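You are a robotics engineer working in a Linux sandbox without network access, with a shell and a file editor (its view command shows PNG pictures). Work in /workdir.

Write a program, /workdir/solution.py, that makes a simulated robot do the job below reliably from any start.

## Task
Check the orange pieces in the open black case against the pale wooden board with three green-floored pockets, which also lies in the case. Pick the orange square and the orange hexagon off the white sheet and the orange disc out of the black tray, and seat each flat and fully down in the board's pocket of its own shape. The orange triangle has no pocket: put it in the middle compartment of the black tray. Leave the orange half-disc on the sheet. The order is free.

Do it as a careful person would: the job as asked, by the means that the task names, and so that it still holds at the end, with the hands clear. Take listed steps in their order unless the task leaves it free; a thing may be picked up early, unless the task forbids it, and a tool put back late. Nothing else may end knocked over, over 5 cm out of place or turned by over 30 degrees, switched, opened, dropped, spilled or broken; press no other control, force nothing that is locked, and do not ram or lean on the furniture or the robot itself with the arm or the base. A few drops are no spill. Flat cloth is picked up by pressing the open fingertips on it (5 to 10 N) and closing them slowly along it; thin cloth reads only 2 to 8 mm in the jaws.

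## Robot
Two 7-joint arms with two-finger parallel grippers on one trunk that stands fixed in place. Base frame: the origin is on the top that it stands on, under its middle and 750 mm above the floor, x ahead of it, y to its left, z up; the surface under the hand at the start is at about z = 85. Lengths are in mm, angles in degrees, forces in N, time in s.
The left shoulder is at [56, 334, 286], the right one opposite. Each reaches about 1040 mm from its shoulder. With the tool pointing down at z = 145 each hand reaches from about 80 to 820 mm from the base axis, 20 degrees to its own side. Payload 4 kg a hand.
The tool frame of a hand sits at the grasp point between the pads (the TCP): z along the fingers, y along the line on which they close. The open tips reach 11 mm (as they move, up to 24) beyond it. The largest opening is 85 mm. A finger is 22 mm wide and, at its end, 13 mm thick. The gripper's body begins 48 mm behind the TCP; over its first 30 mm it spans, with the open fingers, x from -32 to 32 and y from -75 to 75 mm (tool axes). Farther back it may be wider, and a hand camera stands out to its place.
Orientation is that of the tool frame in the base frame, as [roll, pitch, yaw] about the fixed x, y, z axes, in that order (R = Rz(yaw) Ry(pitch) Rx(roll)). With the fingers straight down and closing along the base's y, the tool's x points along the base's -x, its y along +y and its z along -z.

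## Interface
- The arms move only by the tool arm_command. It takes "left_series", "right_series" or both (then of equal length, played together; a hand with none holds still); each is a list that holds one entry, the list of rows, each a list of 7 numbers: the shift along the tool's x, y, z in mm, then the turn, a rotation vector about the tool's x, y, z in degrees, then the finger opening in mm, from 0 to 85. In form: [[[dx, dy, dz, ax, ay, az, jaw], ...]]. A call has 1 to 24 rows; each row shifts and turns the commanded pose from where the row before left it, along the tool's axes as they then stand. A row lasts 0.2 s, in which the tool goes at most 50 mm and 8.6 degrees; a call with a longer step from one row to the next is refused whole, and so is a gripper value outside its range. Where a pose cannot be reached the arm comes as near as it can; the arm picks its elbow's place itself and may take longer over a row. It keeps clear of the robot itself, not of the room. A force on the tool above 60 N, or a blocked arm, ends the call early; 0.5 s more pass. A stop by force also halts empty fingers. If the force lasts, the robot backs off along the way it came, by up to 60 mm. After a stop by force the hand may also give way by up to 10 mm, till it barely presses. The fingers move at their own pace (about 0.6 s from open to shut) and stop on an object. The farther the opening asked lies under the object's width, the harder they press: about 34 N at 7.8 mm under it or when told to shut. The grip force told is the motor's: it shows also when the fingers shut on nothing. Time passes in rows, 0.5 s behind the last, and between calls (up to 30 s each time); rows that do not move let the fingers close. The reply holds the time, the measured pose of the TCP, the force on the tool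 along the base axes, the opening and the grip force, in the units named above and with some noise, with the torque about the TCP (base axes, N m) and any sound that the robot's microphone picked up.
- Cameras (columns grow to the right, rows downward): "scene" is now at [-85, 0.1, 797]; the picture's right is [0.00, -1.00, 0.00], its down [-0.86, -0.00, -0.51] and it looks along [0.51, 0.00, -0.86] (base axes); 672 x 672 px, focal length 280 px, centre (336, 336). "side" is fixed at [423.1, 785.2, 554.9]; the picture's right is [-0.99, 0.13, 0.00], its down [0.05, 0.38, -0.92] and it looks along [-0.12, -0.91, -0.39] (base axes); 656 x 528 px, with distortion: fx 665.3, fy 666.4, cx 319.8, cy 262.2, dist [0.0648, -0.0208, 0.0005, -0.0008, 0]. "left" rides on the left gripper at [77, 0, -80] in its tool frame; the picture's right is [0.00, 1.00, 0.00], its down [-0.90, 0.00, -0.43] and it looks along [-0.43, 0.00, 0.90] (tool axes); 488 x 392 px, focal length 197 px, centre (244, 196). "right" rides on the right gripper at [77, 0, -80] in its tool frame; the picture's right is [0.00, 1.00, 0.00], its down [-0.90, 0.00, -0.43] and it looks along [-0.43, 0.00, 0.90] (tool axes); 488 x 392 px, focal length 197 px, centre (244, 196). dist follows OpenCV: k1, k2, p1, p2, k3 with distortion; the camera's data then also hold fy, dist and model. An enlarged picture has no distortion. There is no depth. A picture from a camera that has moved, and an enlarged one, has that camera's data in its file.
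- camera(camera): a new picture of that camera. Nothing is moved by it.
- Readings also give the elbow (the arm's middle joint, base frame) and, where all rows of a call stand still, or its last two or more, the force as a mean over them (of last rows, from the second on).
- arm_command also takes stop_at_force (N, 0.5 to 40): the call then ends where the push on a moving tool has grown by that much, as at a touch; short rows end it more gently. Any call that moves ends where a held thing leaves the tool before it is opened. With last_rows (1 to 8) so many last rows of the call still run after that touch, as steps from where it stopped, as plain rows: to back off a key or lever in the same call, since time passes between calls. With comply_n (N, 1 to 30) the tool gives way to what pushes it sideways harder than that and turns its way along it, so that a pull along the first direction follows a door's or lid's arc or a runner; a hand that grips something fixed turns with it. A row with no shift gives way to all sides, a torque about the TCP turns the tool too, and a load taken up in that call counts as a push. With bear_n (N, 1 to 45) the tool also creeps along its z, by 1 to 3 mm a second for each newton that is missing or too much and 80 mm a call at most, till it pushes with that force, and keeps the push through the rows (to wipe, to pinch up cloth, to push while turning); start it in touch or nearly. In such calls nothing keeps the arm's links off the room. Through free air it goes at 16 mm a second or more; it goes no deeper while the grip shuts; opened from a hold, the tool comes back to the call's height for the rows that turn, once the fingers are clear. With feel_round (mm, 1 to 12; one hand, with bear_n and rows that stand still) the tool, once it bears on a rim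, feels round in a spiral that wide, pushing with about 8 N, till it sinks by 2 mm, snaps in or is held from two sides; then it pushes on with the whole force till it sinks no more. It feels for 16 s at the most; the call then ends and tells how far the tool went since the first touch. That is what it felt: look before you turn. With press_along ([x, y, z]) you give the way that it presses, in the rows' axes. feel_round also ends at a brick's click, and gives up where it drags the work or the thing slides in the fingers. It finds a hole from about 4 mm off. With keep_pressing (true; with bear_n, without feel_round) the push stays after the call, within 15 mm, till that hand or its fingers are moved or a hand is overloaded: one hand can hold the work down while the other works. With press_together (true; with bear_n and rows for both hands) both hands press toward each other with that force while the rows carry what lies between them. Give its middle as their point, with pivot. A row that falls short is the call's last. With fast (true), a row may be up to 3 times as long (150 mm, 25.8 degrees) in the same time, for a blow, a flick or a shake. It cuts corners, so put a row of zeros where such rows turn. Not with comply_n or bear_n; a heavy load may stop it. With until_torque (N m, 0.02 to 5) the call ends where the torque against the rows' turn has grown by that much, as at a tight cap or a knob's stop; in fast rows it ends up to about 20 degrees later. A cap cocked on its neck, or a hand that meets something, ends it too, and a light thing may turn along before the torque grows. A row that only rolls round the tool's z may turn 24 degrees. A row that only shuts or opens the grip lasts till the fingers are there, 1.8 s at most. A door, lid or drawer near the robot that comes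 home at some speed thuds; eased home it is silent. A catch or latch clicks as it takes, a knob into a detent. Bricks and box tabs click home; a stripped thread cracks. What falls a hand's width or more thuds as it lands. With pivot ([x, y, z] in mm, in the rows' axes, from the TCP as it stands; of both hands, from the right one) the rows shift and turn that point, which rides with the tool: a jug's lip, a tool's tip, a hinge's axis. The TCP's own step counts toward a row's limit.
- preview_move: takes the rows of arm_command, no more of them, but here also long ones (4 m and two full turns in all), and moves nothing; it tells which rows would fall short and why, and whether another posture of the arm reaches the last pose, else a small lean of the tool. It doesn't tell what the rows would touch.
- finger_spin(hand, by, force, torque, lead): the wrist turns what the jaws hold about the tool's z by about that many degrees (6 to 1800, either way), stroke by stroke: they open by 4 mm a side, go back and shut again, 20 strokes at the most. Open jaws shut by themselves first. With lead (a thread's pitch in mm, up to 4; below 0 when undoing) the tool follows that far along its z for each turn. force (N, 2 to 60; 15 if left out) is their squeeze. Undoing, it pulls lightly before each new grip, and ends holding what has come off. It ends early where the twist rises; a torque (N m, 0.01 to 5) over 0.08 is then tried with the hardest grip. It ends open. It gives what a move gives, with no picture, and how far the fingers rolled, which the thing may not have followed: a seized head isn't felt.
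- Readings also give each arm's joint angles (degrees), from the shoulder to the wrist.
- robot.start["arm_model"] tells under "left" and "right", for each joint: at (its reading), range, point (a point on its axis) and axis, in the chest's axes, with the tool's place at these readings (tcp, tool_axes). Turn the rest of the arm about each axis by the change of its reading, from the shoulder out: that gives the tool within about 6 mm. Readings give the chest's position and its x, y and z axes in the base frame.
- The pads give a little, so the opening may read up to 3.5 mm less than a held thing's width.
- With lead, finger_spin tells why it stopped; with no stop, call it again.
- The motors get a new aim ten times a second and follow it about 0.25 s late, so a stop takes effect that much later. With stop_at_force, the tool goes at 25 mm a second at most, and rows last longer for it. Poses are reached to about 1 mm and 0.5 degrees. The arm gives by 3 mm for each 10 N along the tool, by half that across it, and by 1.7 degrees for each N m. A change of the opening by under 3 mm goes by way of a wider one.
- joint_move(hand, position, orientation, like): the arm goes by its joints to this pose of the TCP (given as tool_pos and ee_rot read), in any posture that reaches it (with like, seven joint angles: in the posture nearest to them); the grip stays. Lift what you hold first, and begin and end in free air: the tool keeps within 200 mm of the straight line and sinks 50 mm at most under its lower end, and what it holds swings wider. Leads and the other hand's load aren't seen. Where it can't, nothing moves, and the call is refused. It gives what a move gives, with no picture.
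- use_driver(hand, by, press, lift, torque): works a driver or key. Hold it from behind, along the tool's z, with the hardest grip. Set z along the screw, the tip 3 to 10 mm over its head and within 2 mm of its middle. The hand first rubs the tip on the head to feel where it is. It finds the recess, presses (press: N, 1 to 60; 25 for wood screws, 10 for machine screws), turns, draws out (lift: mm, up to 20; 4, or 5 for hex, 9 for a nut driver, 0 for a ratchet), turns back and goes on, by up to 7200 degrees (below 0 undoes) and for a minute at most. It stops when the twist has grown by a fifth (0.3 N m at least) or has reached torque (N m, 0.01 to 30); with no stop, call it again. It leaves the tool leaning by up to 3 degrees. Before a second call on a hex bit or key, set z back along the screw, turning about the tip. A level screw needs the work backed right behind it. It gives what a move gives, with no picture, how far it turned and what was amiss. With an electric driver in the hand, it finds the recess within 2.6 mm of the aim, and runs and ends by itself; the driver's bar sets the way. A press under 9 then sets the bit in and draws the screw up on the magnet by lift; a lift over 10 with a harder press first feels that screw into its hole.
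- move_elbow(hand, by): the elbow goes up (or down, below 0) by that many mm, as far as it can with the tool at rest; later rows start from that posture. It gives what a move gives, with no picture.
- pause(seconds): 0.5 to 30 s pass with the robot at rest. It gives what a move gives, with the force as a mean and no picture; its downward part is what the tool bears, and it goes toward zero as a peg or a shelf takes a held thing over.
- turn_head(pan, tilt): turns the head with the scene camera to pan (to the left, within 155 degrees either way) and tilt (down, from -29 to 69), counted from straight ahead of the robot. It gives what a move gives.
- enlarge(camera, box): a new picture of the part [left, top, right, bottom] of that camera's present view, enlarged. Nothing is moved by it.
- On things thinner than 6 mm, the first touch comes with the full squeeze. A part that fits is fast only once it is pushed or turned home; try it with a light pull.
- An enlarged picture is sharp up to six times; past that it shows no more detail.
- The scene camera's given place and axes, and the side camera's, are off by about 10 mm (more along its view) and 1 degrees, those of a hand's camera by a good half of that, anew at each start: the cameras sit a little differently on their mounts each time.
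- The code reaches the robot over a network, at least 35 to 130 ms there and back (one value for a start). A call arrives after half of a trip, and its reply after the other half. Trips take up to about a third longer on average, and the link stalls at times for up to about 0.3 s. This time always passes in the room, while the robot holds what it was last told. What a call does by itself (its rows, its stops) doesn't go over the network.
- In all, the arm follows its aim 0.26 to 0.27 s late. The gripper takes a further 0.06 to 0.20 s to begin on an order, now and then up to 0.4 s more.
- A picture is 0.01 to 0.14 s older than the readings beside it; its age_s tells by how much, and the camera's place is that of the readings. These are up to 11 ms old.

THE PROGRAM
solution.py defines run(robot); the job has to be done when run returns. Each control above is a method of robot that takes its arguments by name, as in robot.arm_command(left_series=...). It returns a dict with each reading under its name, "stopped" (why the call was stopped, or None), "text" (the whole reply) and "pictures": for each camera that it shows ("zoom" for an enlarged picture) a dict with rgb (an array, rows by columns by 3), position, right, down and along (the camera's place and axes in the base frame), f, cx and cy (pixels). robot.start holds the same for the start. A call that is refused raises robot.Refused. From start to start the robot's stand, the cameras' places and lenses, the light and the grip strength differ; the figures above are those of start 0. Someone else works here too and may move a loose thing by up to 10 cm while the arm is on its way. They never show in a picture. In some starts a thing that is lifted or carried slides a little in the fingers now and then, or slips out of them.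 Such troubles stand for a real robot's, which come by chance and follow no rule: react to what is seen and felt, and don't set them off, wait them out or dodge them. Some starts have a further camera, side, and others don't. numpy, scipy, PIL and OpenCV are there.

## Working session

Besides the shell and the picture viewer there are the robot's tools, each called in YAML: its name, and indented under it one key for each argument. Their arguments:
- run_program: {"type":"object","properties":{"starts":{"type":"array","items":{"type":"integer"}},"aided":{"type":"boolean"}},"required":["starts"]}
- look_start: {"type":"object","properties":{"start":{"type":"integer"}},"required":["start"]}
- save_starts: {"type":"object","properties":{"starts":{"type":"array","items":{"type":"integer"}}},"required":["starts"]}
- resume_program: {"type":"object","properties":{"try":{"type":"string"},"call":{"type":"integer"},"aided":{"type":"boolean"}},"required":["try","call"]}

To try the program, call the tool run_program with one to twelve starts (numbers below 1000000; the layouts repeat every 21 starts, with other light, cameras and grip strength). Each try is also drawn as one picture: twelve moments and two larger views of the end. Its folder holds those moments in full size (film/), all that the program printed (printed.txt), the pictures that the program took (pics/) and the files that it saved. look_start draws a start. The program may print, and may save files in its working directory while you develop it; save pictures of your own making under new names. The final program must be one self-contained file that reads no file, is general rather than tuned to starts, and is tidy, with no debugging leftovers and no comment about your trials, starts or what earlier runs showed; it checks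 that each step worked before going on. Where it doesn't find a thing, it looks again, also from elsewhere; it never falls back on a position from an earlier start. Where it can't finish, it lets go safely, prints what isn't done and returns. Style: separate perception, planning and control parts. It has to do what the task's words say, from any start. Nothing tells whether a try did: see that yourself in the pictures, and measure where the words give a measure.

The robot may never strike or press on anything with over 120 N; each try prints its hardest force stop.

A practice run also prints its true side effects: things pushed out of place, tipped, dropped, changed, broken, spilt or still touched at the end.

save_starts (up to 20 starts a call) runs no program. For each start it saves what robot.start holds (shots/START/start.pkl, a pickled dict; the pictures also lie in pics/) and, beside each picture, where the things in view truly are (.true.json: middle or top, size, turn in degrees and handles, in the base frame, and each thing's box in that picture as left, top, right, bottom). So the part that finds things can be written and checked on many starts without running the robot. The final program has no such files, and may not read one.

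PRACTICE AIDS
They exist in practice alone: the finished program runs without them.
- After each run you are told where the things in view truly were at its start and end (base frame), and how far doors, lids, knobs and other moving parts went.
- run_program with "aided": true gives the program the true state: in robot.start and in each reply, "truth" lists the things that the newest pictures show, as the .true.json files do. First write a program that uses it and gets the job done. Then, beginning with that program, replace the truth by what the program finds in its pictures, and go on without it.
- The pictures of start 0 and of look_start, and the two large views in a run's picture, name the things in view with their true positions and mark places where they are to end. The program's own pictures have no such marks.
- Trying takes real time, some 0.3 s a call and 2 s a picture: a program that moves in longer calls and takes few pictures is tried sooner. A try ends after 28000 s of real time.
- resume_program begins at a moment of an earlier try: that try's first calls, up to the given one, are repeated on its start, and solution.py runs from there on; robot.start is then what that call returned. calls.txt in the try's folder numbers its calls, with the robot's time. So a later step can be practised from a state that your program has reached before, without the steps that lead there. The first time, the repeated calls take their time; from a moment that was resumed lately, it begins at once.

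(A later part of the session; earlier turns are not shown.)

```bash
cd /workdir && wc -l src/*.py && cat src/e_job.py
```

```text
  278 src/a_geometry.py
  446 src/b_perception.py
  642 src/c_planning.py
  141 src/d_control.py
  431 src/e_job.py
 1938 total


# ==================================================================================================
# The job
# ==================================================================================================

# A view: the tool's heading and lean, and where in the tool's frame the thing looked at lies.
CALIBRATION_VIEWS = [(180, 0, (15, -50, 85)), (180, 12, (25, -20, 95)), (235, -26, (30, -30, 100)),
                     (270, 0, (35, -45, 100)), (270, -20, (35, 45, 105)), (300, -8, (30, -35, 90)),
                     (335, 0, (25, 35, 90)), (345, -8, (25, -25, 95))]
SURVEY_VIEWS = [(heading, lean, (25, 0, 130)) for lean in (-20, -10, 0)
                for heading in (270, 240, 300, 210, 330, 180)]
CLOSE_VIEWS = [(heading, lean, (25, aside, 85)) for heading in (270, 240, 300, 210, 330, 180, 355)
               for lean in (-20, 10, -5, -30) for aside in (-45, 45)]
HEAD_VIEWS = [(0, 55), (30, 55), (-30, 55), (0, 35), (60, 50), (-60, 50)]
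SEARCH_AREAS = [(-100, 220), (100, 200), (-100, -90), (100, -80), (-250, 40)]  # from the sheet
FRUITLESS_ROUNDS, TRIES_PER_PIECE = 5, 12
BOARD_SUPPORT = 0.36  # low, as the hand can hide most of the pockets


class Job:
    """Looks, plans and moves until every piece is seen in its place."""

    def __init__(self, robot):
        self.robot = robot
        self.hand, self.idle_hand = Hand(robot, "left"), Hand(robot, "right")
        self.arm = Arm(robot.start, "left")
        self.cameras = Cameras(robot, self.hand.pose)
        self.scene = self.planner = self.load = None
        self.ready = self.calibrated = False
        self.trail = []
        self.tries = {kind: 0 for kind in TO_MOVE}
        self.grasps = {kind: [] for kind in TO_MOVE}

    # ---- moving

    def swing_elbow_out(self):
        change = self.planner.elbow_change(self.hand.joints)
        if change:
            self.hand.raise_elbow(change)

    def travel(self, goal):
        hand = self.hand
        for stop in self.planner.route(hand.joints, goal, hand.gap, self.load, self.trail[-2:]):
            self.trail.append(hand.aim)
            self.swing_elbow_out()
            _, corners, _ = self.planner.leg(hand.joints, stop, hand.gap, self.load)
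            if not corners:
                raise NoWay("no clear way for the hand")
            hand.follow(corners)

    def try_travel(self, goal):
        """Travels if there is a way; gives whether there was."""
        try:
            self.travel(goal)
        except NoWay:
            return False
        return True

    def rise(self, room):
        """Draws the hand straight up until fingers and load are this far from everything."""
        above = self.planner.hover(self.hand.aim, self.hand.gap, self.load, room)
        if above.at[2] > self.hand.pose.at[2] + 1:
            self.hand.follow([above], 8.0)

    # ---- looking

    def picture(self, pose, outline, margin):
        shot = self.cameras.hand_shot(self.hand.pose, pose.place(outline.frame(margin)))
        return self.cameras.corrected(shot, self.hand.pose, self.hand.gap)

    def pictures_of(self, pose, outline, margin, views, count):
        """Pictures of a place from viewpoints well apart, each taken when it is asked for."""
        taken = []
        for aim in self.planner.viewpoints(pose.at, views):
            eye = (aim.pose @ self.cameras.in_tool).at
            if all(np.linalg.norm(eye - earlier) > 70 for earlier in taken) and self.try_travel(aim):
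                if self.hand.jaw < OPEN:
                    self.hand.grip(OPEN)
                taken.append(eye)
                yield self.picture(pose, outline, margin)
                if len(taken) == count:
                    return

    def find_case(self):
        for view in None, *HEAD_VIEWS:
            if view:
                self.robot.turn_head(pan=view[0], tilt=view[1])
            picture = self.cameras.scene()
            ahead = picture.seen_at_height(picture.camera.place(UP), DECK_Z + BOARD_HEIGHT)
            board = find_board(picture, ahead, 400)
            sheet = board and find_sheet(picture, board.at - UP * (BOARD_HEIGHT - SHEET_HEIGHT), 250)
            if sheet:
                return Scene(sheet, board)
        raise Trouble("the case with its board and sheet was not found")

    def update_sheet(self, picture):
        rough = find_sheet(picture, self.scene.sheet.at, 40)
        if rough:
            sheet, support = fit_face([picture], SHEET_FACE, rough, 8, 0.5, (12, 7, 4, 2))
            if support > 0.5:
                self.scene.sheet = Pose.level([*sheet.at[:2], rough.at[2]], sheet.yaw)
            note("sheet", sheet.at, sheet.yaw, support)

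    def update_board(self, pictures):
        """Measures the board's pose, searching for it if it has been moved; gives whether it was seen."""
        board, support = fit_face(pictures, BOARD_FACE, self.scene.board, 0.02)
        if support < BOARD_SUPPORT:
            rough = find_board(pictures[-1], self.scene.board.at, 130)
            if rough:
                board, support = fit_face(pictures[-1:], BOARD_FACE, rough, 0.02)
        note("board", board.at, board.yaw, support)
        if support >= BOARD_SUPPORT:
            self.scene.board = board
        return support >= BOARD_SUPPORT

    def find_board_from_head(self):
        self.scene.board = find_board(self.cameras.scene(), self.scene.board.at, 400) or self.scene.board

    def calibrate_camera(self):
        scene, shots, tools = self.scene, [], []
        for aim in self.planner.viewpoints(scene.board.at, CALIBRATION_VIEWS):
            if self.try_travel(aim):
                tools.append(self.hand.pose)
                shots.append(self.cameras.hand_shot(tools[-1], scene.board.place(BOARD.frame(15))))
        mount, board, supports = calibrate(shots, scene.board)
        note("cal", mount, board.at, board.yaw, np.array(supports))
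        if sum(support > 0.6 for support in supports) < max(3, len(shots) - 1):
            self.find_board_from_head()
            raise Trouble("the hand camera's pictures of the board do not agree")
        self.cameras.mount, self.cameras.offset = mount, reading_offset(shots, tools)
        scene.board = Pose.level(board.at - self.cameras.offset, board.yaw)
        scene.sheet.at[2] = scene.board.at[2] - BOARD_HEIGHT + SHEET_HEIGHT
        self.calibrated = True

    def get_ready(self):
        self.scene = self.find_case()
        self.planner = Planner(self.arm, self.scene)
        for posture in self.planner.unfolding(self.hand.joints):
            self.hand.take_posture(self.arm, posture)
        self.update_sheet(self.picture(self.scene.sheet, SHEET, 50))
        parking = self.planner.parking(Arm(self.robot.start, "right"), self.idle_hand.joints)
        self.idle_hand.follow(parking, 15.0)
        self.ready = True

    def update_tray(self):
        """Finds the tray behind the sheet; gives the pictures that this took."""
        scene, pictures = self.scene, []
        middle = Pose([*BEHIND_SHEET.corners.mean(axis=0), TRAY_HEIGHT - SHEET_HEIGHT])
        expected = scene.tray or scene.sheet @ middle
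        for picture in self.pictures_of(expected, TRAY, 45, SURVEY_VIEWS, 3):
            pictures.append(picture)
            tray = find_tray(picture, expected, 60 if len(pictures) == 1 else 110)
            if tray:
                scene.tray = tray
                note("tray", tray.at, tray.yaw)
                return pictures
        raise Trouble("the tray was not found")

    def survey(self):
        """Finds the board, the sheet, the tray and the pieces anew."""
        scene = self.scene
        pictures = list(self.pictures_of(scene.board, BOARD, 25, SURVEY_VIEWS, 2))
        if not pictures or not self.update_board(pictures):
            self.find_board_from_head()
            raise Trouble("the board was not seen where it was")
        pictures += self.pictures_of(scene.sheet, SHEET, 25, SURVEY_VIEWS, 1)
        self.update_sheet(pictures[-1])
        pictures += self.update_tray()
        middle = scene.sheet.place(UP * THICKNESS)
        scene.pieces, patches = find_pieces(pictures, middle, 290, scene.resting_height)
        note_pieces(scene)
        for kind, pose in list(scene.pieces.items()):
            if kind in TO_MOVE and (pose.tilt > FLAT or scene.overlaps_another(kind)):
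                self.inspect(pose.at, [kind])
        self.look_for_missing(patches)

    def missing(self):
        return [kind for kind in TO_MOVE if kind not in self.scene.pieces]

    def look_for_missing(self, patches):
        """Looks closely at unexplained orange patches, then over the rest of the case."""
        scene, seen = self.scene, []
        for place in None, *SEARCH_AREAS:
            if place and self.missing():
                area = scene.sheet @ Pose((*place, THICKNESS))
                patches = [middle for picture in self.pictures_of(area, SHEET, 60, SURVEY_VIEWS, 1)
                           for middle, _ in orange_patches(picture, area.at, 200)]
            for middle in filter(scene.in_case, patches):
                known = seen + [pose.at for pose in scene.pieces.values()]
                if self.missing() and all(level_distance(middle, other) > 18 for other in known):
                    seen.append(middle)
                    self.inspect(middle, self.missing())

    def inspect(self, point, kinds):
        """Looks closely, from several sides, for one of these pieces near a point."""
        pictures = list(self.pictures_of(Pose(point), SQUARE.outline, 25, CLOSE_VIEWS, 3))
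        level = find_pieces(pictures, point, 50, self.scene.resting_height)[0]
        found = {kind: level[kind] for kind in kinds if kind in level}
        if not found:
            others = {kind: pose for kind, pose in (self.scene.pieces | level).items() if kind not in kinds}
            fits = {kind: find_leaning_piece(pictures, kind, point, others) for kind in kinds}
            kind = max(fits, key=lambda kind: fits[kind][1])
            found = {kind: fits[kind][0]} if fits[kind][1] > 0.4 else {}
            note("leaning", kind.name, fits[kind][1])
        self.scene.pieces.update(found)
        note("inspected", point, len(pictures), [kind.name for kind in found])
        note_pieces(self.scene, found)

    def look_at(self, kind, pose, height, tilt):
        """A close look at a piece that should be at about this pose."""
        pose, support = refit_piece(self.picture(pose, kind.outline, 14), kind, pose, height, tilt)
        note("   look", kind.name, pose.at, pose.yaw, pose.tilt, support)
        if support < 0.55:
            raise Trouble(f"the {kind.name} is not where it was expected")
        return pose

    def look_at_load(self):
        load, tool = self.load, self.hand.pose
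        if not self.hand.holding:
            raise Trouble(f"the {load.kind.name} is not in the hand")
        load.pose = tool.inverse() @ self.look_at(load.kind, tool @ load.pose, 0.7, 1.5)

    # ---- taking and putting

    def slide(self, kind, aim, shift):
        """Presses the shut fingertips on a piece and draws it along."""
        hand = self.hand
        note("SLIDE", kind.name, aim.at, aim.heading, aim.lean, shift)
        hand.grip(SHUT)
        self.travel(self.planner.hover(aim, SHUT, room=10))
        self.swing_elbow_out()
        hand.settle(aim.shifted(UP * 5), 1.0)
        if not hand.touch_down(10):
            raise Trouble(f"the fingertips did not meet the {kind.name}")
        hand.drag(shift)
        hand.grip(SHUT + RELEASE)
        self.rise(15)

    def pick(self, grasp):
        hand, planner, kind = self.hand, self.planner, grasp.kind
        note("GRASP", kind.name, grasp.heading, grasp.lean, grasp.offset, grasp.spare, grasp.difficulty)
        self.grasps[kind].append(grasp)
        hand.grip(grasp.opening)
        self.travel(planner.hover(grasp.aim(planner.floor(grasp)), grasp.opening, room=10))
        self.swing_elbow_out()
        grasp = grasp.moved_to(self.look_at(kind, grasp.piece, 0.2, 0.2))
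        floor = planner.floor(grasp)
        hand.settle(grasp.aim(floor + 4), 0.8)
        if hand.touch_down(8):
            note("   floor", floor, hand.pose.at[2] - tip_depth(hand.gap, hand.aim.lean), hand.miss(grasp.aim(floor)))
            floor = hand.pose.at[2] - tip_depth(hand.gap, hand.aim.lean)
        if grasp.top - floor < 0.5:
            raise Trouble(f"the fingers did not get down beside the {kind.name}")
        level = floor + min(TIP_LIFT, (grasp.top - floor) / 5)
        hand.shift(UP * (grasp.aim(level).at[2] - hand.pose.at[2]))
        if not hand.squeeze(grasp.width):
            raise Trouble(f"the fingers did not get hold of the {kind.name}")
        note("   gap", hand.gap, grasp.width, hand.jaw, hand.grip_force, hand.reading["left_force"], hand.miss(grasp.aim(level)))
        del self.scene.pieces[kind]
        self.load = Load(kind, hand.pose.inverse() @ grasp.piece)
        self.load.pose.at[1] = -grasp.middle
        self.rise(10)
        self.look_at_load()

    def bring_over(self, spot):
        """Carries the load to just above a spot; gives the aim for setting it down, or None."""
        hand, planner = self.hand, self.planner
        _, aim = planner.placement(self.load, spot, hand.aim.heading, hand.gap)
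        if aim:
            above = planner.hover(aim, hand.gap, self.load, 7)
            doorstep = planner.doorstep(hand.aim, above, hand.gap, self.load)
            if doorstep:
                self.try_travel(doorstep)
            self.travel(above)
            self.swing_elbow_out()
            self.look_at_load()
        return aim

    def let_go(self):
        """Opens the fingers a little and draws the hand up."""
        self.scene.pieces[self.load.kind] = self.hand.pose @ self.load.pose
        self.load = None
        self.hand.grip(self.hand.gap + RELEASE)
        self.rise(12)

    def put(self):
        """Lowers the load into its pocket or compartment, and lets go once it is seen to be over it."""
        hand, scene, kind = self.hand, self.scene, self.load.kind
        planned = None
        for _ in range(6):
            aim = planned and self.planner.place_aim(self.load, scene.goal(kind), planned.heading)
            if not aim or np.linalg.norm(aim.at - planned.at) > 8 or abs(aim.lean - planned.lean) > 3:
                planned = self.bring_over(scene.goal(kind))
                if not planned:
                    break
                if kind.pocket and not self.update_board([self.picture(scene.board, BOARD, 0)]):
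                    raise Trouble("the board is not where it was")
                continue
            if kind.pocket and (aim.pose @ self.load.pose).tilt > 9:
                break
            hand.settle(aim.shifted(UP * 3), 0.5 if kind.pocket else 1.5)
            touched = hand.touch_down(12)
            self.look_at_load()
            pose = hand.pose @ self.load.pose
            note("   down", touched, hand.miss(aim), scene.overhang(kind, pose))
            if touched and scene.overhang(kind, pose) < -0.25 and hand.miss(aim)[2] > -7:
                self.let_go()
                resting = Pose.level([*pose.at[:2], scene.resting_height(pose.at)], pose.yaw)
                scene.pieces[kind] = self.look_at(kind, resting, 0.3, 0.2)
                if not scene.in_place(kind):
                    raise Trouble(f"the {kind.name} did not settle in its place")
                return
            self.rise(7)
        raise Trouble(f"the {kind.name} cannot be put in its place as it is held")

    def set_down(self):
        """Lays the load on a free spot or, failing that, on whatever is under it."""
        try:
            self.rise(7)
            for spot in self.planner.free_spots(self.load.kind):
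                _, aim = self.planner.placement(self.load, spot, self.hand.aim.heading, self.hand.gap)
                if aim:
                    self.travel(self.planner.hover(aim, self.hand.gap, self.load, 7))
                    break
        except Trouble as trouble:
            print(f"While setting down: {trouble}.")
        if self.hand.holding:
            self.hand.touch_down(120)
            self.let_go()

    def move(self, kind):
        """Brings a piece to its place, or only slides it free if the fingers can hardly get round it."""
        earlier = self.grasps[kind]
        slides = self.tries[kind] - len(earlier)
        self.tries[kind] += 1
        grasp = self.planner.choose_grasp(kind, earlier)
        if not grasp or (grasp.difficulty > CRAMPED - 5 * len(earlier) and slides < 2 * len(earlier) + 2):
            slide = self.planner.choose_slide(kind)
            if slide:
                self.slide(kind, *slide)
                return
        if not grasp:
            raise Trouble(f"there is no room to take the {kind.name}")
        self.pick(grasp)
        self.put()

    def recover(self):
        """Leaves the hand empty and clear of everything."""
        try:
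            if self.load and self.hand.holding:
                self.set_down()
            self.load = None
            if self.hand.squeezing:
                self.hand.grip(self.hand.gap + RELEASE)
            if self.ready:
                self.rise(15)
        except Trouble as trouble:
            print(f"While getting clear: {trouble}.")

    def withdraw(self):
        try:
            if self.ready:
                self.travel(self.planner.rest())
        except Trouble as trouble:
            print(f"While drawing back: {trouble}.")

    # ---- the whole

    def undone(self):
        return [kind for kind in TO_MOVE if not (self.scene and self.scene.in_place(kind))]

    def work_a_round(self):
        """Surveys the case and moves what is out of place; gives whether there was anything to move."""
        if not self.ready:
            self.get_ready()
        if not self.calibrated:
            self.calibrate_camera()
        self.survey()
        feasible = [kind for kind in self.undone()
                    if kind in self.scene.pieces and self.tries[kind] < TRIES_PER_PIECE]
        for kind in sorted(feasible, key=lambda kind: self.tries[kind] // 2):
            self.move(kind)
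            if not self.scene.in_place(kind):
                break
        return bool(feasible)

    def work(self):
        """Works in rounds until a survey leaves nothing to move, or the rounds get nowhere."""
        fruitless = 0
        while fruitless < FRUITLESS_ROUNDS:
            tries = sum(self.tries.values())
            try:
                if not self.work_a_round():
                    return
            except Trouble as trouble:
                print(f"Looking again: {trouble}.")
                self.recover()
            fruitless = 0 if sum(self.tries.values()) > tries else fruitless + 1

    def report(self):
        if self.undone():
            print("Not done: not seen in place:", ", ".join(kind.name for kind in self.undone()))
            return
        half_disc = self.scene.pieces.get(HALF_DISC)
        if half_disc and SHEET.distance(self.scene.sheet.local(half_disc.at)) < 0:
            print("Done: all four pieces are in place, and the half-disc is on the sheet.")
        else:
            print("All four pieces are in place, but the half-disc was not seen on the sheet.")


def note(*items):
    with np.printoptions(precision=1, suppress=True, linewidth=200):
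        print(*(round(item, 2) if isinstance(item, float) else item for item in items))


def note_pieces(scene, kinds=None):
    for kind, pose in scene.pieces.items():
        if kinds is None or kind in kinds:
            note(" ", kind.name, pose.at, pose.yaw, pose.tilt, kind in TO_MOVE and scene.in_place(kind))


def run(robot):
    job = Job(robot)
    try:
        job.work()
    except (ArithmeticError, LookupError, ValueError, cv2.error) as error:
        print(f"Stopping, as a computation failed: {error!r}.")
        job.recover()
    job.withdraw()
    job.report()
```

```bash
cd /workdir && cat src/c_planning.py
```

```text
# ==================================================================================================
# Planning
# ==================================================================================================

class Trouble(Exception):
    """A step did not work out; the job looks again and decides anew."""


class NoWay(Trouble):
    """No clear way to an aim was found."""


@dataclass(frozen=True)
class Aim:
    """A pose of the tool. `heading` is where its camera side faces; with a positive `lean` the
    wrist leans to that side. The fingers close along a level line."""
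    at: np.ndarray
    heading: float
    lean: float = 0.0

    @classmethod
    def of(cls, pose):
        heading = np.degrees(np.arctan2(pose.axes[0, 1], -pose.axes[1, 1]))
        return cls(pose.at, 280 + wrap(heading - 280), -np.degrees(np.arcsin(pose.axes[2, 0])))

    @property
    def pose(self):
        axes = rotation(UP * self.heading) @ np.diag([1, -1, -1]) @ rotation((0, -self.lean, 0))
        return Pose(self.at, axes)

    def shifted(self, by):
        return replace(self, at=self.at + by)

    def at_height(self, z):
        return replace(self, at=np.array([*self.at[:2], z]))

    def towards(self, other, share):
        return Aim(self.at + (other.at - self.at) * share,
                   self.heading + (other.heading - self.heading) * share,
                   self.lean + (other.lean - self.lean) * share)

    def steps_to(self, other, shift, turn):
        """Even steps to the other aim, none longer than `shift` or turning more than `turn`."""
        count = max(np.linalg.norm(other.at - self.at) / shift,
                    np.hypot(other.heading - self.heading, other.lean - self.lean) / turn)
        return [self.towards(other, share) for share in np.linspace(0, 1, int(count) + 2)[1:]]


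class Arm:
    """An arm's kinematics, and its links as balls."""
    SHOULDER, ELBOW, WRIST = 1, 3, 5

    def __init__(self, start, hand):
        model = start["arm_model"][hand]
        chest = Pose(start["chest position"], np.transpose(start["chest axes"]))
        self.zero = np.array(model["at"])
        self.range = np.array(model["range"])
        self.points = chest.place(model["point"])
        axes = np.array(model["axis"]) @ chest.axes.T
        self.axes = axes / np.linalg.norm(axes, axis=1, keepdims=True)
        self.tool = chest @ Pose(model["tcp"], np.transpose(model["tool_axes"]))

    def frames(self, joints):
        """The tool's pose, and a point and the axis of each joint."""
        turned, shift, points, axes = np.eye(3), np.zeros(3), [], []
        for point, axis, angle in zip(self.points, self.axes, joints - self.zero):
            points.append(turned @ point + shift)
            axes.append(turned @ axis)
            turned = turned @ rotation(axis * angle)
            shift = points[-1] - turned @ point
        return Pose(shift, turned) @ self.tool, np.array(points), np.array(axes)

    def _swivel(self, points):
        """How far the elbow is swung from straight up to the left, and which way it swings on."""
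        line = points[self.WRIST] - points[self.SHOULDER]
        line /= np.linalg.norm(line)
        left = np.cross(UP, line)
        left /= np.linalg.norm(left)
        elbow = points[self.ELBOW] - points[self.SHOULDER]
        swing = np.cross(elbow, line)
        return np.degrees(np.arctan2(elbow @ left, elbow @ np.cross(line, left))), swing / (swing @ swing)

    def swivel(self, joints):
        return self._swivel(self.frames(joints)[1])[0]

    def solve(self, joints, target, swivel=None, rounds=2):
        """The nearest joint angles that reach a nearby pose, if given with this swing of the elbow."""
        for _ in range(rounds):
            tool, points, axes = self.frames(joints)
            jacobian = np.r_[np.cross(axes, tool.at - points).T / 300, axes.T]
            error = np.r_[(target.at - tool.at) / 300, cv2.Rodrigues(target.axes @ tool.axes.T)[0][:, 0]]
            if swivel is not None:
                angle, swing = self._swivel(points)
                row = np.cross(axes, points[self.ELBOW] - points) @ swing * (np.arange(7) < self.ELBOW)
                jacobian, error = np.r_[jacobian, [row]], np.r_[error, np.radians(swivel - angle)]
            damped = jacobian @ jacobian.T + 1e-5 * np.eye(len(error))
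            joints = joints + np.clip(np.degrees(jacobian.T @ np.linalg.solve(damped, error)), -25, 25)
        return joints

    def follow(self, joints, aims, swivel=None):
        """The postures that the arm takes as the tool passes through the aims."""
        postures = []
        for aim in aims:
            joints = self.solve(joints, aim.pose, swivel)
            postures.append(joints)
        return postures

    def leeway(self, postures):
        """The least angle left to a joint's limit."""
        return float(min(np.min(postures - self.range[:, 0]), np.min(self.range[:, 1] - postures)))

    def balls(self, postures):
        """The centres of the balls in each posture, and their radii."""
        shares, centres = np.linspace(0, 1, 9)[:, None], []
        for joints in postures:
            tool, points, _ = self.frames(joints)
            shoulder, elbow, wrist = points[[self.SHOULDER, self.ELBOW, self.WRIST]]
            centres.append(np.r_[(shoulder + elbow)[None] / 2, elbow + shares * (wrist - elbow),
                                 tool.place(HAND_BALLS[:, :3])])
        return np.array(centres), np.r_[60, 68, 60, 52, 48, 48, 48, 50, 55, 62, HAND_BALLS[:, 3]]


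@dataclass
class Scene:
    """Where things were last seen."""
    sheet: Pose
    board: Pose = None
    tray: Pose = None
    pieces: dict = field(default_factory=dict)

    def solids(self, without=None):
        """Everything that the robot must keep clear of."""
        solids = [part.carried_by(self.sheet) for part in TALL_PARTS + LOW_PARTS]
        solids.append(Prism(self.sheet, SHEET, -SHEET_HEIGHT, 0))
        solids.append(Prism(self.sheet, CASE_INSIDE, -90, -SHEET_HEIGHT))
        solids.append(Prism(self.sheet, Outline.rectangle(3000, 3000), -200, -80))
        if self.board:
            solids.append(Prism(self.board, BOARD, -BOARD_HEIGHT, 0))
        if self.tray:
            solids += [Prism(self.tray, wall, -TRAY_HEIGHT, 0) for wall in TRAY_WALLS]
        else:
            solids.append(Prism(self.sheet, BEHIND_SHEET, -3, TRAY_HEIGHT))
        return solids + [Prism(pose, kind.outline, -THICKNESS, 0)
                         for kind, pose in self.pieces.items() if kind != without]

    def surface(self, points, margin=0.0):
        """The height of the deck, the sheet, the board's top or the tray's floor under each point."""
        heights = np.full(np.shape(points)[:-1], self.sheet.at[2] - SHEET_HEIGHT)
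        layers = (self.sheet, SHEET, 0), (self.tray, TRAY, TRAY_DEPTH), (self.board, BOARD, 0)
        for pose, outline, depth in layers:
            if pose:
                heights = np.where(outline.distance(pose.local(points)) < margin, pose.at[2] - depth, heights)
        return heights

    def in_tray(self, point):
        return TRAY.distance(self.tray.local(point)) < 0

    def in_case(self, point):
        return CASE_INSIDE.distance(self.sheet.local(point)) < 15

    def resting_height(self, point):
        """The height of the top of a piece that lies flat, and right down, at this point."""
        in_pocket = any(pocket.distance(self.board.local(point)) < 0 for pocket in POCKETS.values())
        return float(self.surface(point)) + THICKNESS - POCKET_DEPTH * in_pocket

    def overlaps_another(self, kind):
        rim = self.pieces[kind].place(kind.outline.rim(4)[0])
        return any(other.outline.distance(pose.local(rim)).min() < 0
                   for other, pose in self.pieces.items() if other != kind)

    def overhang(self, kind, pose):
        """How far a piece reaches beyond the pocket or compartment that it belongs in."""
        frame, outline = (self.board, POCKETS[kind]) if kind.pocket else (self.tray, COMPARTMENTS[1])
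        return float(outline.distance(frame.local(pose.place(kind.outline.ring()))).max())

    def in_place(self, kind):
        """Whether a piece was last seen where it belongs, and right down."""
        pose = self.pieces.get(kind)
        if pose is None:
            return False
        if not kind.pocket:
            return self.overhang(kind, pose) < 1.5 and pose.at[2] < self.tray.at[2] - 8 and pose.tilt < 30
        height = pose.at[2] - THICKNESS - (self.board.at[2] - POCKET_DEPTH)
        return self.overhang(kind, pose) < 0.7 and pose.tilt < 3 and height < 1.3

    def goal(self, kind):
        if kind.pocket:
            return Spot(self.board @ Pose((0, kind.pocket_y, 0)), kind.period)
        return Spot(self.tray @ Pose(-UP * TRAY_DEPTH))


@dataclass
class Spot:
    """Where a piece is to be brought down. With a period, its turn has to match the pose's."""
    pose: Pose
    period: float = 0.0


def clearance(solids, points, radii=0.0, enough=60.0):
    """The least distance, up to `enough`, between the solids and one or more sets of points or balls."""
    points = points.reshape(-1, *points.shape[-2:])
    middles = points.mean(axis=1)
    extent = np.max(np.linalg.norm(points - middles[:, None], axis=2) + radii)
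    for solid in solids:
        close = solid.distance(middles) - extent < enough
        if close.any():
            enough = min(enough, float(np.min(solid.distance(points[close]) - radii)))
    return enough


def nearby(solids, point, reach):
    return [solid for solid in solids if solid.distance(point) < reach]


@dataclass
class Load:
    """A piece in the hand: its pose in the tool's frame."""
    kind: Kind
    pose: Pose

    def points(self):
        corners = self.kind.outline.corners
        corners = np.r_[corners, (corners + np.roll(corners, 1, axis=0)) / 2][::1 + len(corners) // 12]
        return self.pose.place(np.c_[corners, np.full(len(corners), -THICKNESS)])


@dataclass
class Grasp:
    """A way to take a piece. The fingers come down `offset` beside its middle, with `spare` room."""
    kind: Kind
    piece: Pose
    heading: float
    lean: float
    offset: float = 0.0
    spare: float = 10.0
    difficulty: float = 0.0

    def __post_init__(self):
        corners = self.piece.place(self.kind.outline.ring())
        along = (corners - self.piece.at) @ direction(self.heading - 90)
        self.width, self.middle = float(np.ptp(along)), (along.max() + along.min()) / 2
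        self.opening = self.width + self.spare
        sides = along < along.min() + 1.5, along > along.max() - 1.5
        self.top = min(corners[side, 2].mean() for side in sides)

    def moved_to(self, piece):
        turn = wrap(piece.yaw - self.piece.yaw, self.kind.period) if self.kind.period else 0.0
        return replace(self, piece=piece, heading=self.heading + turn)

    def aim(self, level):
        """The tool's aim at which the shut fingertips reach down to this level."""
        lean = np.radians(self.lean)
        # Leaning pads hold with their low corner, so the piece's middle goes near that corner.
        inset = min(PAD_HALF_WIDTH, 1.5 / max(abs(np.tan(lean)), 1e-6))
        hold = np.sign(lean) * (PAD_HALF_WIDTH - inset) * np.cos(lean) - tip_reach(self.width) * np.sin(lean)
        aside = direction(self.heading - 90) * (self.middle + self.offset)
        at = self.piece.at + aside - direction(self.heading) * hold
        return Aim(np.array([*at[:2], level + tip_depth(self.width, self.lean)]), self.heading, self.lean)


TIP_LIFT, RELEASE, SHUT = 0.8, 8.0, 2.0
STEEP, ON_EDGE = 35.0, 68.0  # tilts from which a piece is hard to take, and from which it is toppled
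CRAMPED = 45.0  # the difficulty from which a piece is better slid to a freer place than taken
LEANS = (0, -10, 10, -15, 15, -20, 20, -25)
SWIVEL = 80.0
HEADINGS = (160.0, 375.0)
ARM_MARGIN, TIP_MARGIN, JOINT_MARGIN = 15.0, 3.0, 6.0
STATIONS = [(-20, 160), (140, 130), (-130, 140), (-175, 20), (-175, -70), (60, 200)]  # round the sheet
DOORSTEP = 90.0  # from the middle of the tray towards the sheet
SEARCH_LIMIT = 150
LEAST_BEND = 5.0  # of the shoulder: when it is straight, two joints share an axis and their angles are loose
EASY_POSTURE = np.array([-30.0, 70.0, -95.0, 110.0, 70.0, 85.0, 95.0])


class Planner:
    """Chooses grasps and routes that keep the whole arm clear of the scene."""

    def __init__(self, arm, scene):
        self.arm = arm
        self.scene = scene

    def rest(self):
        """An aim high over the bare deck beside the sheet, where the arm has room to turn."""
        return Aim(self.scene.sheet.place((-10, 190, 180)), 230, -12)

    def posture(self, aim):
        """The joint angles for an aim with the elbow swung out, or None if it is out of reach."""
        start = Aim.of(self.arm.frames(EASY_POSTURE)[0])
        joints = self.arm.follow(EASY_POSTURE, start.steps_to(aim, 90, 30) + [aim], SWIVEL)[-1]
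        reached = np.linalg.norm(self.arm.frames(joints)[0].at - aim.at) < 1
        return joints if reached and self.arm.leeway(joints) > JOINT_MARGIN + 3 else None

    def arm_room(self, postures, solids):
        return clearance(solids, *self.arm.balls(postures))

    def aim_room(self, aim, solids):
        joints = self.posture(aim)
        return -np.inf if joints is None else self.arm_room([joints], solids)

    @staticmethod
    def _hand_points(gap, load):
        return np.r_[finger_points(gap), load.points()] if load else finger_points(gap)

    def hover(self, aim, gap, load=None, room=TIP_MARGIN + 3, without=None):
        """The lowest aim straight above this one at which fingers and load are clear of all."""
        solids = nearby(self.scene.solids(without), aim.at, 130)
        points = aim.pose.place(self._hand_points(gap, load))
        rise = next((z for z in range(0, 120, 2) if clearance(solids, points + UP * z) >= room), 120)
        return aim.shifted(UP * rise)

    def viewpoints(self, point, views):
        """Aims with room from which the hand camera sees the point. A view is a heading, a lean
        and the point's place in the tool's frame."""
        solids = self.scene.solids()
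        for heading, lean, in_tool in views:
            aim = Aim(point - Aim(np.zeros(3), heading, lean).pose.place(in_tool), heading, lean)
            if self.aim_room(aim, solids) > 2 * ARM_MARGIN:
                yield aim

    # ---- routes

    def route(self, joints, goal, gap, load=None, trail=()):
        """The stops of a clear way to the goal, if need be back by the trail of earlier stops.
        Before each leg the elbow is swung back out."""
        start, solids = Aim.of(self.arm.frames(joints)[0]), self.scene.solids()
        low = min(start.at[2], goal.at[2])
        places = [self.scene.sheet.place((x, y, 0)) for x, y in STATIONS]
        stations = [self._outwards(start), self._outwards(goal)] + [
            replace(aim, at=place) for place in places for aim in (start, start.towards(goal, 0.5), goal)]
< truncated lines 332-393 >
...     stop = self.hover(Aim(at, inner.heading, lean), gap, load, 7)
            if self.aim_room(stop.shifted(UP * TRAY_DEPTH), scene.solids()) > ARM_MARGIN + 3:
                return stop
        return None

    def _outwards(self, aim):
        """The aim moved so that the wrist draws away from the ring light."""
        away = (aim.pose.place(-300 * UP) - self.scene.sheet.at) * [1, 1, 0]
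        return aim.shifted(70 * away / np.linalg.norm(away))

    def leg(self, joints, goal, gap, load):
        """The best of a straight, a low and a high way: the arm's room, the corners, the end posture."""
        start = Aim.of(self.arm.frames(joints)[0])
        solids, points = self.scene.solids(), self._hand_points(gap, load)
        ends = clearance(solids, np.array([aim.pose.place(points) for aim in (start, goal)]))
        families = [[[goal]]] + [
            ([start.at_height(z), goal.at_height(z), goal] for z in np.arange(level, level + 80, 4))
            for level in sorted((start.at[2], goal.at[2]))]
        best = (-np.inf, None, joints)
        for family in families:
            corners = next((corners for corners in family if self._tip_room(start, corners, points, solids)
                            >= min(TIP_MARGIN, ends - 0.5)), None)
            if corners and best[0] < ARM_MARGIN + 10:
                postures = np.array(self.arm.follow(joints, self._steps(start, corners, 20, 7)))
                if self.arm.leeway(postures) >= min(JOINT_MARGIN, self.arm.leeway(joints) - 1):
                    option = (self.arm_room(postures, solids), corners, postures[-1])
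                    best = option if option[0] > best[0] + 1 else best
        return best

    @staticmethod
    def _steps(start, corners, shift, turn):
        return [step for a, b in zip([start, *corners], corners) for step in a.steps_to(b, shift, turn)]

    def _tip_room(self, start, corners, points, solids):
        swept = np.array([aim.pose.place(points) for aim in self._steps(start, corners, 10, 8)])
        return clearance(solids, swept, enough=TIP_MARGIN)

    def elbow_out(self, joints):
        """The posture with the elbow back at its usual swing, if that is worth doing and safe."""
        tool, swivel, postures = self.arm.frames(joints)[0], self.arm.swivel(joints), [joints]
        if abs(swivel - SWIVEL) < 8:
            return joints
        for angle in np.linspace(swivel, SWIVEL, 7)[1:]:
            postures.append(self.arm.solve(postures[-1], tool, angle))
        solids = self.scene.solids()
        needed = min(ARM_MARGIN, self.arm_room([joints], solids) - 1)
        safe = self.arm_room(postures, solids) >= needed and self.arm.leeway(np.array(postures)) > 3
        return postures[-1] if safe else joints

    def elbow_change(self, joints):
        """By how much the elbow rises as it swings back out."""
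        before, after = (self.arm.frames(q)[1][Arm.ELBOW, 2] for q in (joints, self.elbow_out(joints)))
        return float(after - before)

    def unfolding(self, joints):
        """Postures to pass through, joint by joint, from any start to the working posture."""
        high = self.posture(self.rest())
        if high is None:
            raise Trouble("the case is out of the arm's reach")

        def upright(turn):
            return np.array([turn, LEAST_BEND, turn, 97, 0, 78, high[6]])

        ways = [[high], [upright(joints[0]), high], [upright(joints[0]), upright(high[0]), high]]
        solids, rooms = self.scene.solids(), []
        for way in ways:
            passed = np.vstack([np.linspace(a, b, 16) for a, b in zip([joints, *way], way)])
            strayed = np.ptp([self.arm.frames(q)[0].at for q in passed], axis=0).max()
            rooms.append(min(self.arm_room(passed, solids), 45) - max(strayed - 280, 0))
        if max(rooms) < min(ARM_MARGIN, self.arm_room([joints], solids) - 5):
            raise Trouble("no clear way to the working posture")
        return ways[int(np.argmax(rooms))]

    def parking(self, arm, joints):
        """The corners of a way that takes the idle right hand away from the case."""
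        start = Aim.of(arm.frames(joints)[0])
        aside = min(start.at[1], self.scene.sheet.at[1] - 380)
        at = np.array([min(start.at[0], 500), aside, max(start.at[2], 380)])
        before, after = (np.arctan2(*(point - arm.points[0])[1::-1]) for point in (start.at, at))
        goal = Aim(at, start.heading + np.degrees(after - before), start.lean)
        solids = self.scene.solids()

        def crowding(way):
            centres, radii = arm.balls(arm.follow(joints, self._steps(start, way, 15, 7)))
            rooms = np.min([(solid.distance(centres) - radii).min(axis=1) for solid in solids], axis=0)
            return np.exp(-rooms / 10).sum()

        escapes = [np.array(step) * 35 for step in itertools.product((0, 1, -1), (0, -1), (0, 1))]
        return min(([start.shifted(step), goal.shifted(step * [1, 0, 0])] for step in escapes), key=crowding)

    # ---- grasps and places

    def _standing_above(self, level, point, without):
        """The solids near a point that reach higher than the level."""
        return [solid for solid in nearby(self.scene.solids(without), point + UP * 25, 90)
                if solid.pose.place(solid.outline.ring(solid.high))[:, 2].max() > level + 0.5]

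    @staticmethod
    def _finger_room(aim, gap, solids, closing_to=None):
        """How far the fingers stay from the solids as they come down to the aim, and close there."""
        points = aim.pose.place(finger_points(gap))
        closed = [aim.pose.place(tip_points(closing_to))] if closing_to else []
        return clearance(solids, np.vstack([points, points + UP * 14, *closed]), enough=10.0)

    def _crowding(self, aim, above, solids):
        """A cost that grows as the arm comes near things or its limits, at an aim and above it."""
        joints = self.posture(aim)
        if joints is None:
            return np.inf
        room = self.arm_room([joints, self.arm.solve(joints, above.pose)], solids)
        if room < ARM_MARGIN / 2:
            return np.inf
        return max(30 - room, 0) / 2 + 4 * max(ARM_MARGIN - room, 0) + max(20 - self.arm.leeway(joints), 0)

    def floor(self, grasp):
        """The level to which the fingertips can come down beside the piece, but not below it."""
        level = grasp.top - THICKNESS
        tips = grasp.aim(level).pose.place(np.r_[tip_points(grasp.width), tip_points(grasp.opening)])
        return level + max(0.0, float(np.max(self.scene.surface(tips, 1.5) - tips[:, 2])))

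    def _headings(self, kind, piece):
        """The headings at which the fingers close on two opposite sides or corners of a piece."""
        if piece.tilt > 18:
            first, turn = np.degrees(np.arctan2(piece.axes[1, 2], piece.axes[0, 2])), 180
        elif kind.period:
            first, turn = piece.yaw + 90, np.gcd(kind.period, 180)
        else:
            first, turn = self.scene.tray.yaw, 15
        return [h for h in np.arange(first - 720, first + 720, turn) if HEADINGS[0] <= h <= HEADINGS[1]]

    def _grasps(self, kind, piece):
        """Ways to take a piece, each with a cost for how little room and hold the fingers have."""
        options, standing = [], {}
        for heading, lean in itertools.product(self._headings(kind, piece), LEANS):
            rated = []
            for spare, offset in [(10, 0), (7, 0), *itertools.product((7, 10), (-2, 2)), (6, -1), (6, 1)]:
                grasp = Grasp(kind, piece, heading, lean, offset, spare)
                floor = self.floor(grasp)
                if round(floor) not in standing:
                    standing[round(floor)] = self._standing_above(round(floor) + 1, piece.at, kind)
                room = self._finger_room(grasp.aim(floor), grasp.opening, standing[round(floor)], grasp.width)
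                room, hold = min(room, spare / 2 - abs(offset) + 1), grasp.top - floor
                grasp.difficulty = (6 * max(6 - room, 0) + 60 * max(1 - room, 0)
                                    + (12 + abs(lean) / 2) * max(4.5 - hold, 0) + 200 * max(0.6 - hold, 0)
                                    + CRAMPED * (piece.tilt > STEEP))
                rated.append(grasp)
                if room >= 6 or room < -8:
                    break
            grasp = min(rated, key=lambda grasp: grasp.difficulty)
            slant = abs(piece.axes[:, 2] @ direction(heading - 90))
            options.append((grasp.difficulty + 100 * slant + abs(lean) + abs(heading - 260) / 20, grasp))
        return sorted(options, key=lambda option: option[0])

    def choose_grasp(self, kind, failed):
        """The best grasp, preferably one with which the piece can go straight to its place, or None."""
        piece, solids, best = self.scene.pieces[kind], self.scene.solids(kind), (300.0, None)
        for cost, grasp in self._grasps(kind, piece) if piece.tilt < ON_EDGE else ():
            if cost >= best[0]:
                break
            aim = grasp.aim(self.floor(grasp) + TIP_LIFT)
            cost += sum(25 if abs(grasp.lean - earlier.lean) < 1 else 10 for earlier in failed
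                        if abs(grasp.heading - earlier.heading) < 10)
            cost += self._crowding(aim, self.hover(aim, grasp.opening, room=10), solids)
            if cost < best[0]:
                load = Load(kind, aim.pose.inverse() @ piece)
                cost += min(self.placement(load, self.scene.goal(kind), aim.heading, grasp.width)[0], 90)
                best = min(best, (cost, grasp), key=lambda option: option[0])
        return best[1]

    def _room_at(self, point, kind):
        """How far it is from a point on a surface to the things that stand in the fingers' way.
        Several things near it leave less room than the nearest one alone."""
        point = np.array([*point[:2], self.scene.surface(point)])
        distances = [solid.distance(point) for solid in self._standing_above(point[2] + 3, point, kind)]
        return float(-12 * np.log(np.exp(-np.array([50, *distances]) / 12).sum()))

    def _freeing_shift(self, kind, piece):
        """A level shift, clear of everything, after which a piece lies flat and with more room, or None."""
        rim = piece.place(kind.outline.rim(3)[0] - UP * (THICKNESS - 1))
        rim[:, 2] += np.clip(np.max(self.scene.surface(rim) - rim[:, 2]) + 0.5, 0, 1.5)  # errors of sight
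        solids = nearby(self.scene.solids(kind), piece.at, 90)
        needed = [np.clip(solid.distance(rim).min() - 0.5, -0.9, 0) for solid in solids]
        best = (self._room_at(piece.at, kind) + 0.2 if piece.tilt < 3 else 0.0, None)
        for length, angle in itertools.product((5, 10, 15, 22, 30, 45), range(0, 360, 20)):
            shift = direction(angle) * length
            drops = rim[:, 2].min() - self.scene.surface(rim + shift)
            gain = self._room_at(piece.at + shift, kind) - length / 30
            if gain > best[0] and np.ptp(drops) < 0.5 and drops[0] < 10:
                path = rim + shift * np.linspace(0.2, 1, 12)[:, None, None]
                if all(solid.distance(path).min() >= room for solid, room in zip(solids, needed)):
                    best = (gain, shift)
        return best[1]

    def choose_slide(self, kind):
        """An aim at which the shut fingertips press on a piece, and the shift that frees it, or None.
        A piece that stands on its edge is toppled to the side with more room."""
        piece, solids, best = self.scene.pieces[kind], self.scene.solids(kind), (np.inf, None)
        if piece.tilt > ON_EDGE:
            corners, normal = piece.place(kind.outline.ring(-THICKNESS / 2)), UP
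            contact, facing = corners[corners[:, 2].argmax()], 25 * piece.axes[:, 2] * [1, 1, 0]
            shift = max(facing, -facing, key=lambda side: self._room_at(piece.at + side / 4, kind))
        else:
            contact, normal, shift = piece.at, piece.axes[:, 2], self._freeing_shift(kind, piece)
        if shift is None:
            return None
        near, onwards = nearby(solids, piece.at, 120), shift - normal * (shift @ normal)
        for lean, heading, ahead in itertools.product(LEANS, np.arange(180, HEADINGS[1], 30), (0, 5, 9)):
            tips = Aim(np.zeros(3), heading, lean).pose.place(tip_points(SHUT))
            lowest = tips[tips @ normal < np.min(tips @ normal) + 1].mean(axis=0)
            aim = Aim(contact + ahead * onwards / np.linalg.norm(onwards) - lowest, heading, lean)
            ends = aim, aim.shifted(shift)
            room = min(self._finger_room(end, SHUT, near) for end in ends)
            cost = 10 * max(4 - room, 0) + abs(lean) + ahead + abs(heading - 260) / 20
            if room > 1 and cost < best[0]:
                cost += max(self._crowding(end, self.hover(end, SHUT, room=12), solids) for end in ends)
                best = min(best, (cost, (aim, shift)), key=lambda option: option[0])
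        return best[1]

    @staticmethod
    def place_aim(load, spot, heading):
        """The aim near this heading that brings the load down on the spot, as level as can be."""
        normal = load.pose.axes[:, 2]
        lean = float(np.clip(np.degrees(np.arctan2(-normal[0], -normal[2])), -28, 28))
        if spot.period:
            held = Aim(np.zeros(3), heading, lean).pose @ load.pose
            heading += wrap(spot.pose.yaw - held.yaw, spot.period)
        tool = Aim(np.zeros(3), heading, lean).pose
        middle = tool.place(load.pose.place(-UP * THICKNESS))
        return Aim(spot.pose.at - [*middle[:2], tool.place(load.points())[:, 2].min()], heading, lean)

    def placement(self, load, spot, heading, gap):
        """The best aim for bringing the load down on the spot, coming with this heading, and its cost."""
        solids, best = self.scene.solids(load.kind), (np.inf, None)
        standing = self._standing_above(spot.pose.at[2] + 1.5, spot.pose.at, load.kind)
        for option in np.arange(spot.pose.yaw - 360, 720, spot.period or 30):
            aim = self.place_aim(load, spot, option)
            if HEADINGS[0] <= aim.heading <= HEADINGS[1]:
                room = self._finger_room(aim, gap + RELEASE, standing, gap)
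                cost = 4 * max(8 - room, 0) + 40 * max(1 - room, 0) + abs(aim.heading - heading) / 15
                if cost < best[0]:
                    cost += self._crowding(aim, self.hover(aim, gap, load, 10, load.kind), solids)
                    best = min(best, (cost, aim), key=lambda option: option[0])
        return best

    def free_spots(self, kind):
        """Spots on the sheet or the bare deck beside it for setting a piece down, the roomiest first."""
        points = self.scene.sheet.place([(x, y, 0) for x in (-80, -40, 0, 40) for y in (-40, 0, 40, 80, 165)])
        points[:, 2] = self.scene.surface(points)
        rooms = [self._room_at(point, kind) for point in points]
        return [Spot(Pose(points[i])) for i in np.argsort(rooms)[::-1] if rooms[i] > 30]
```

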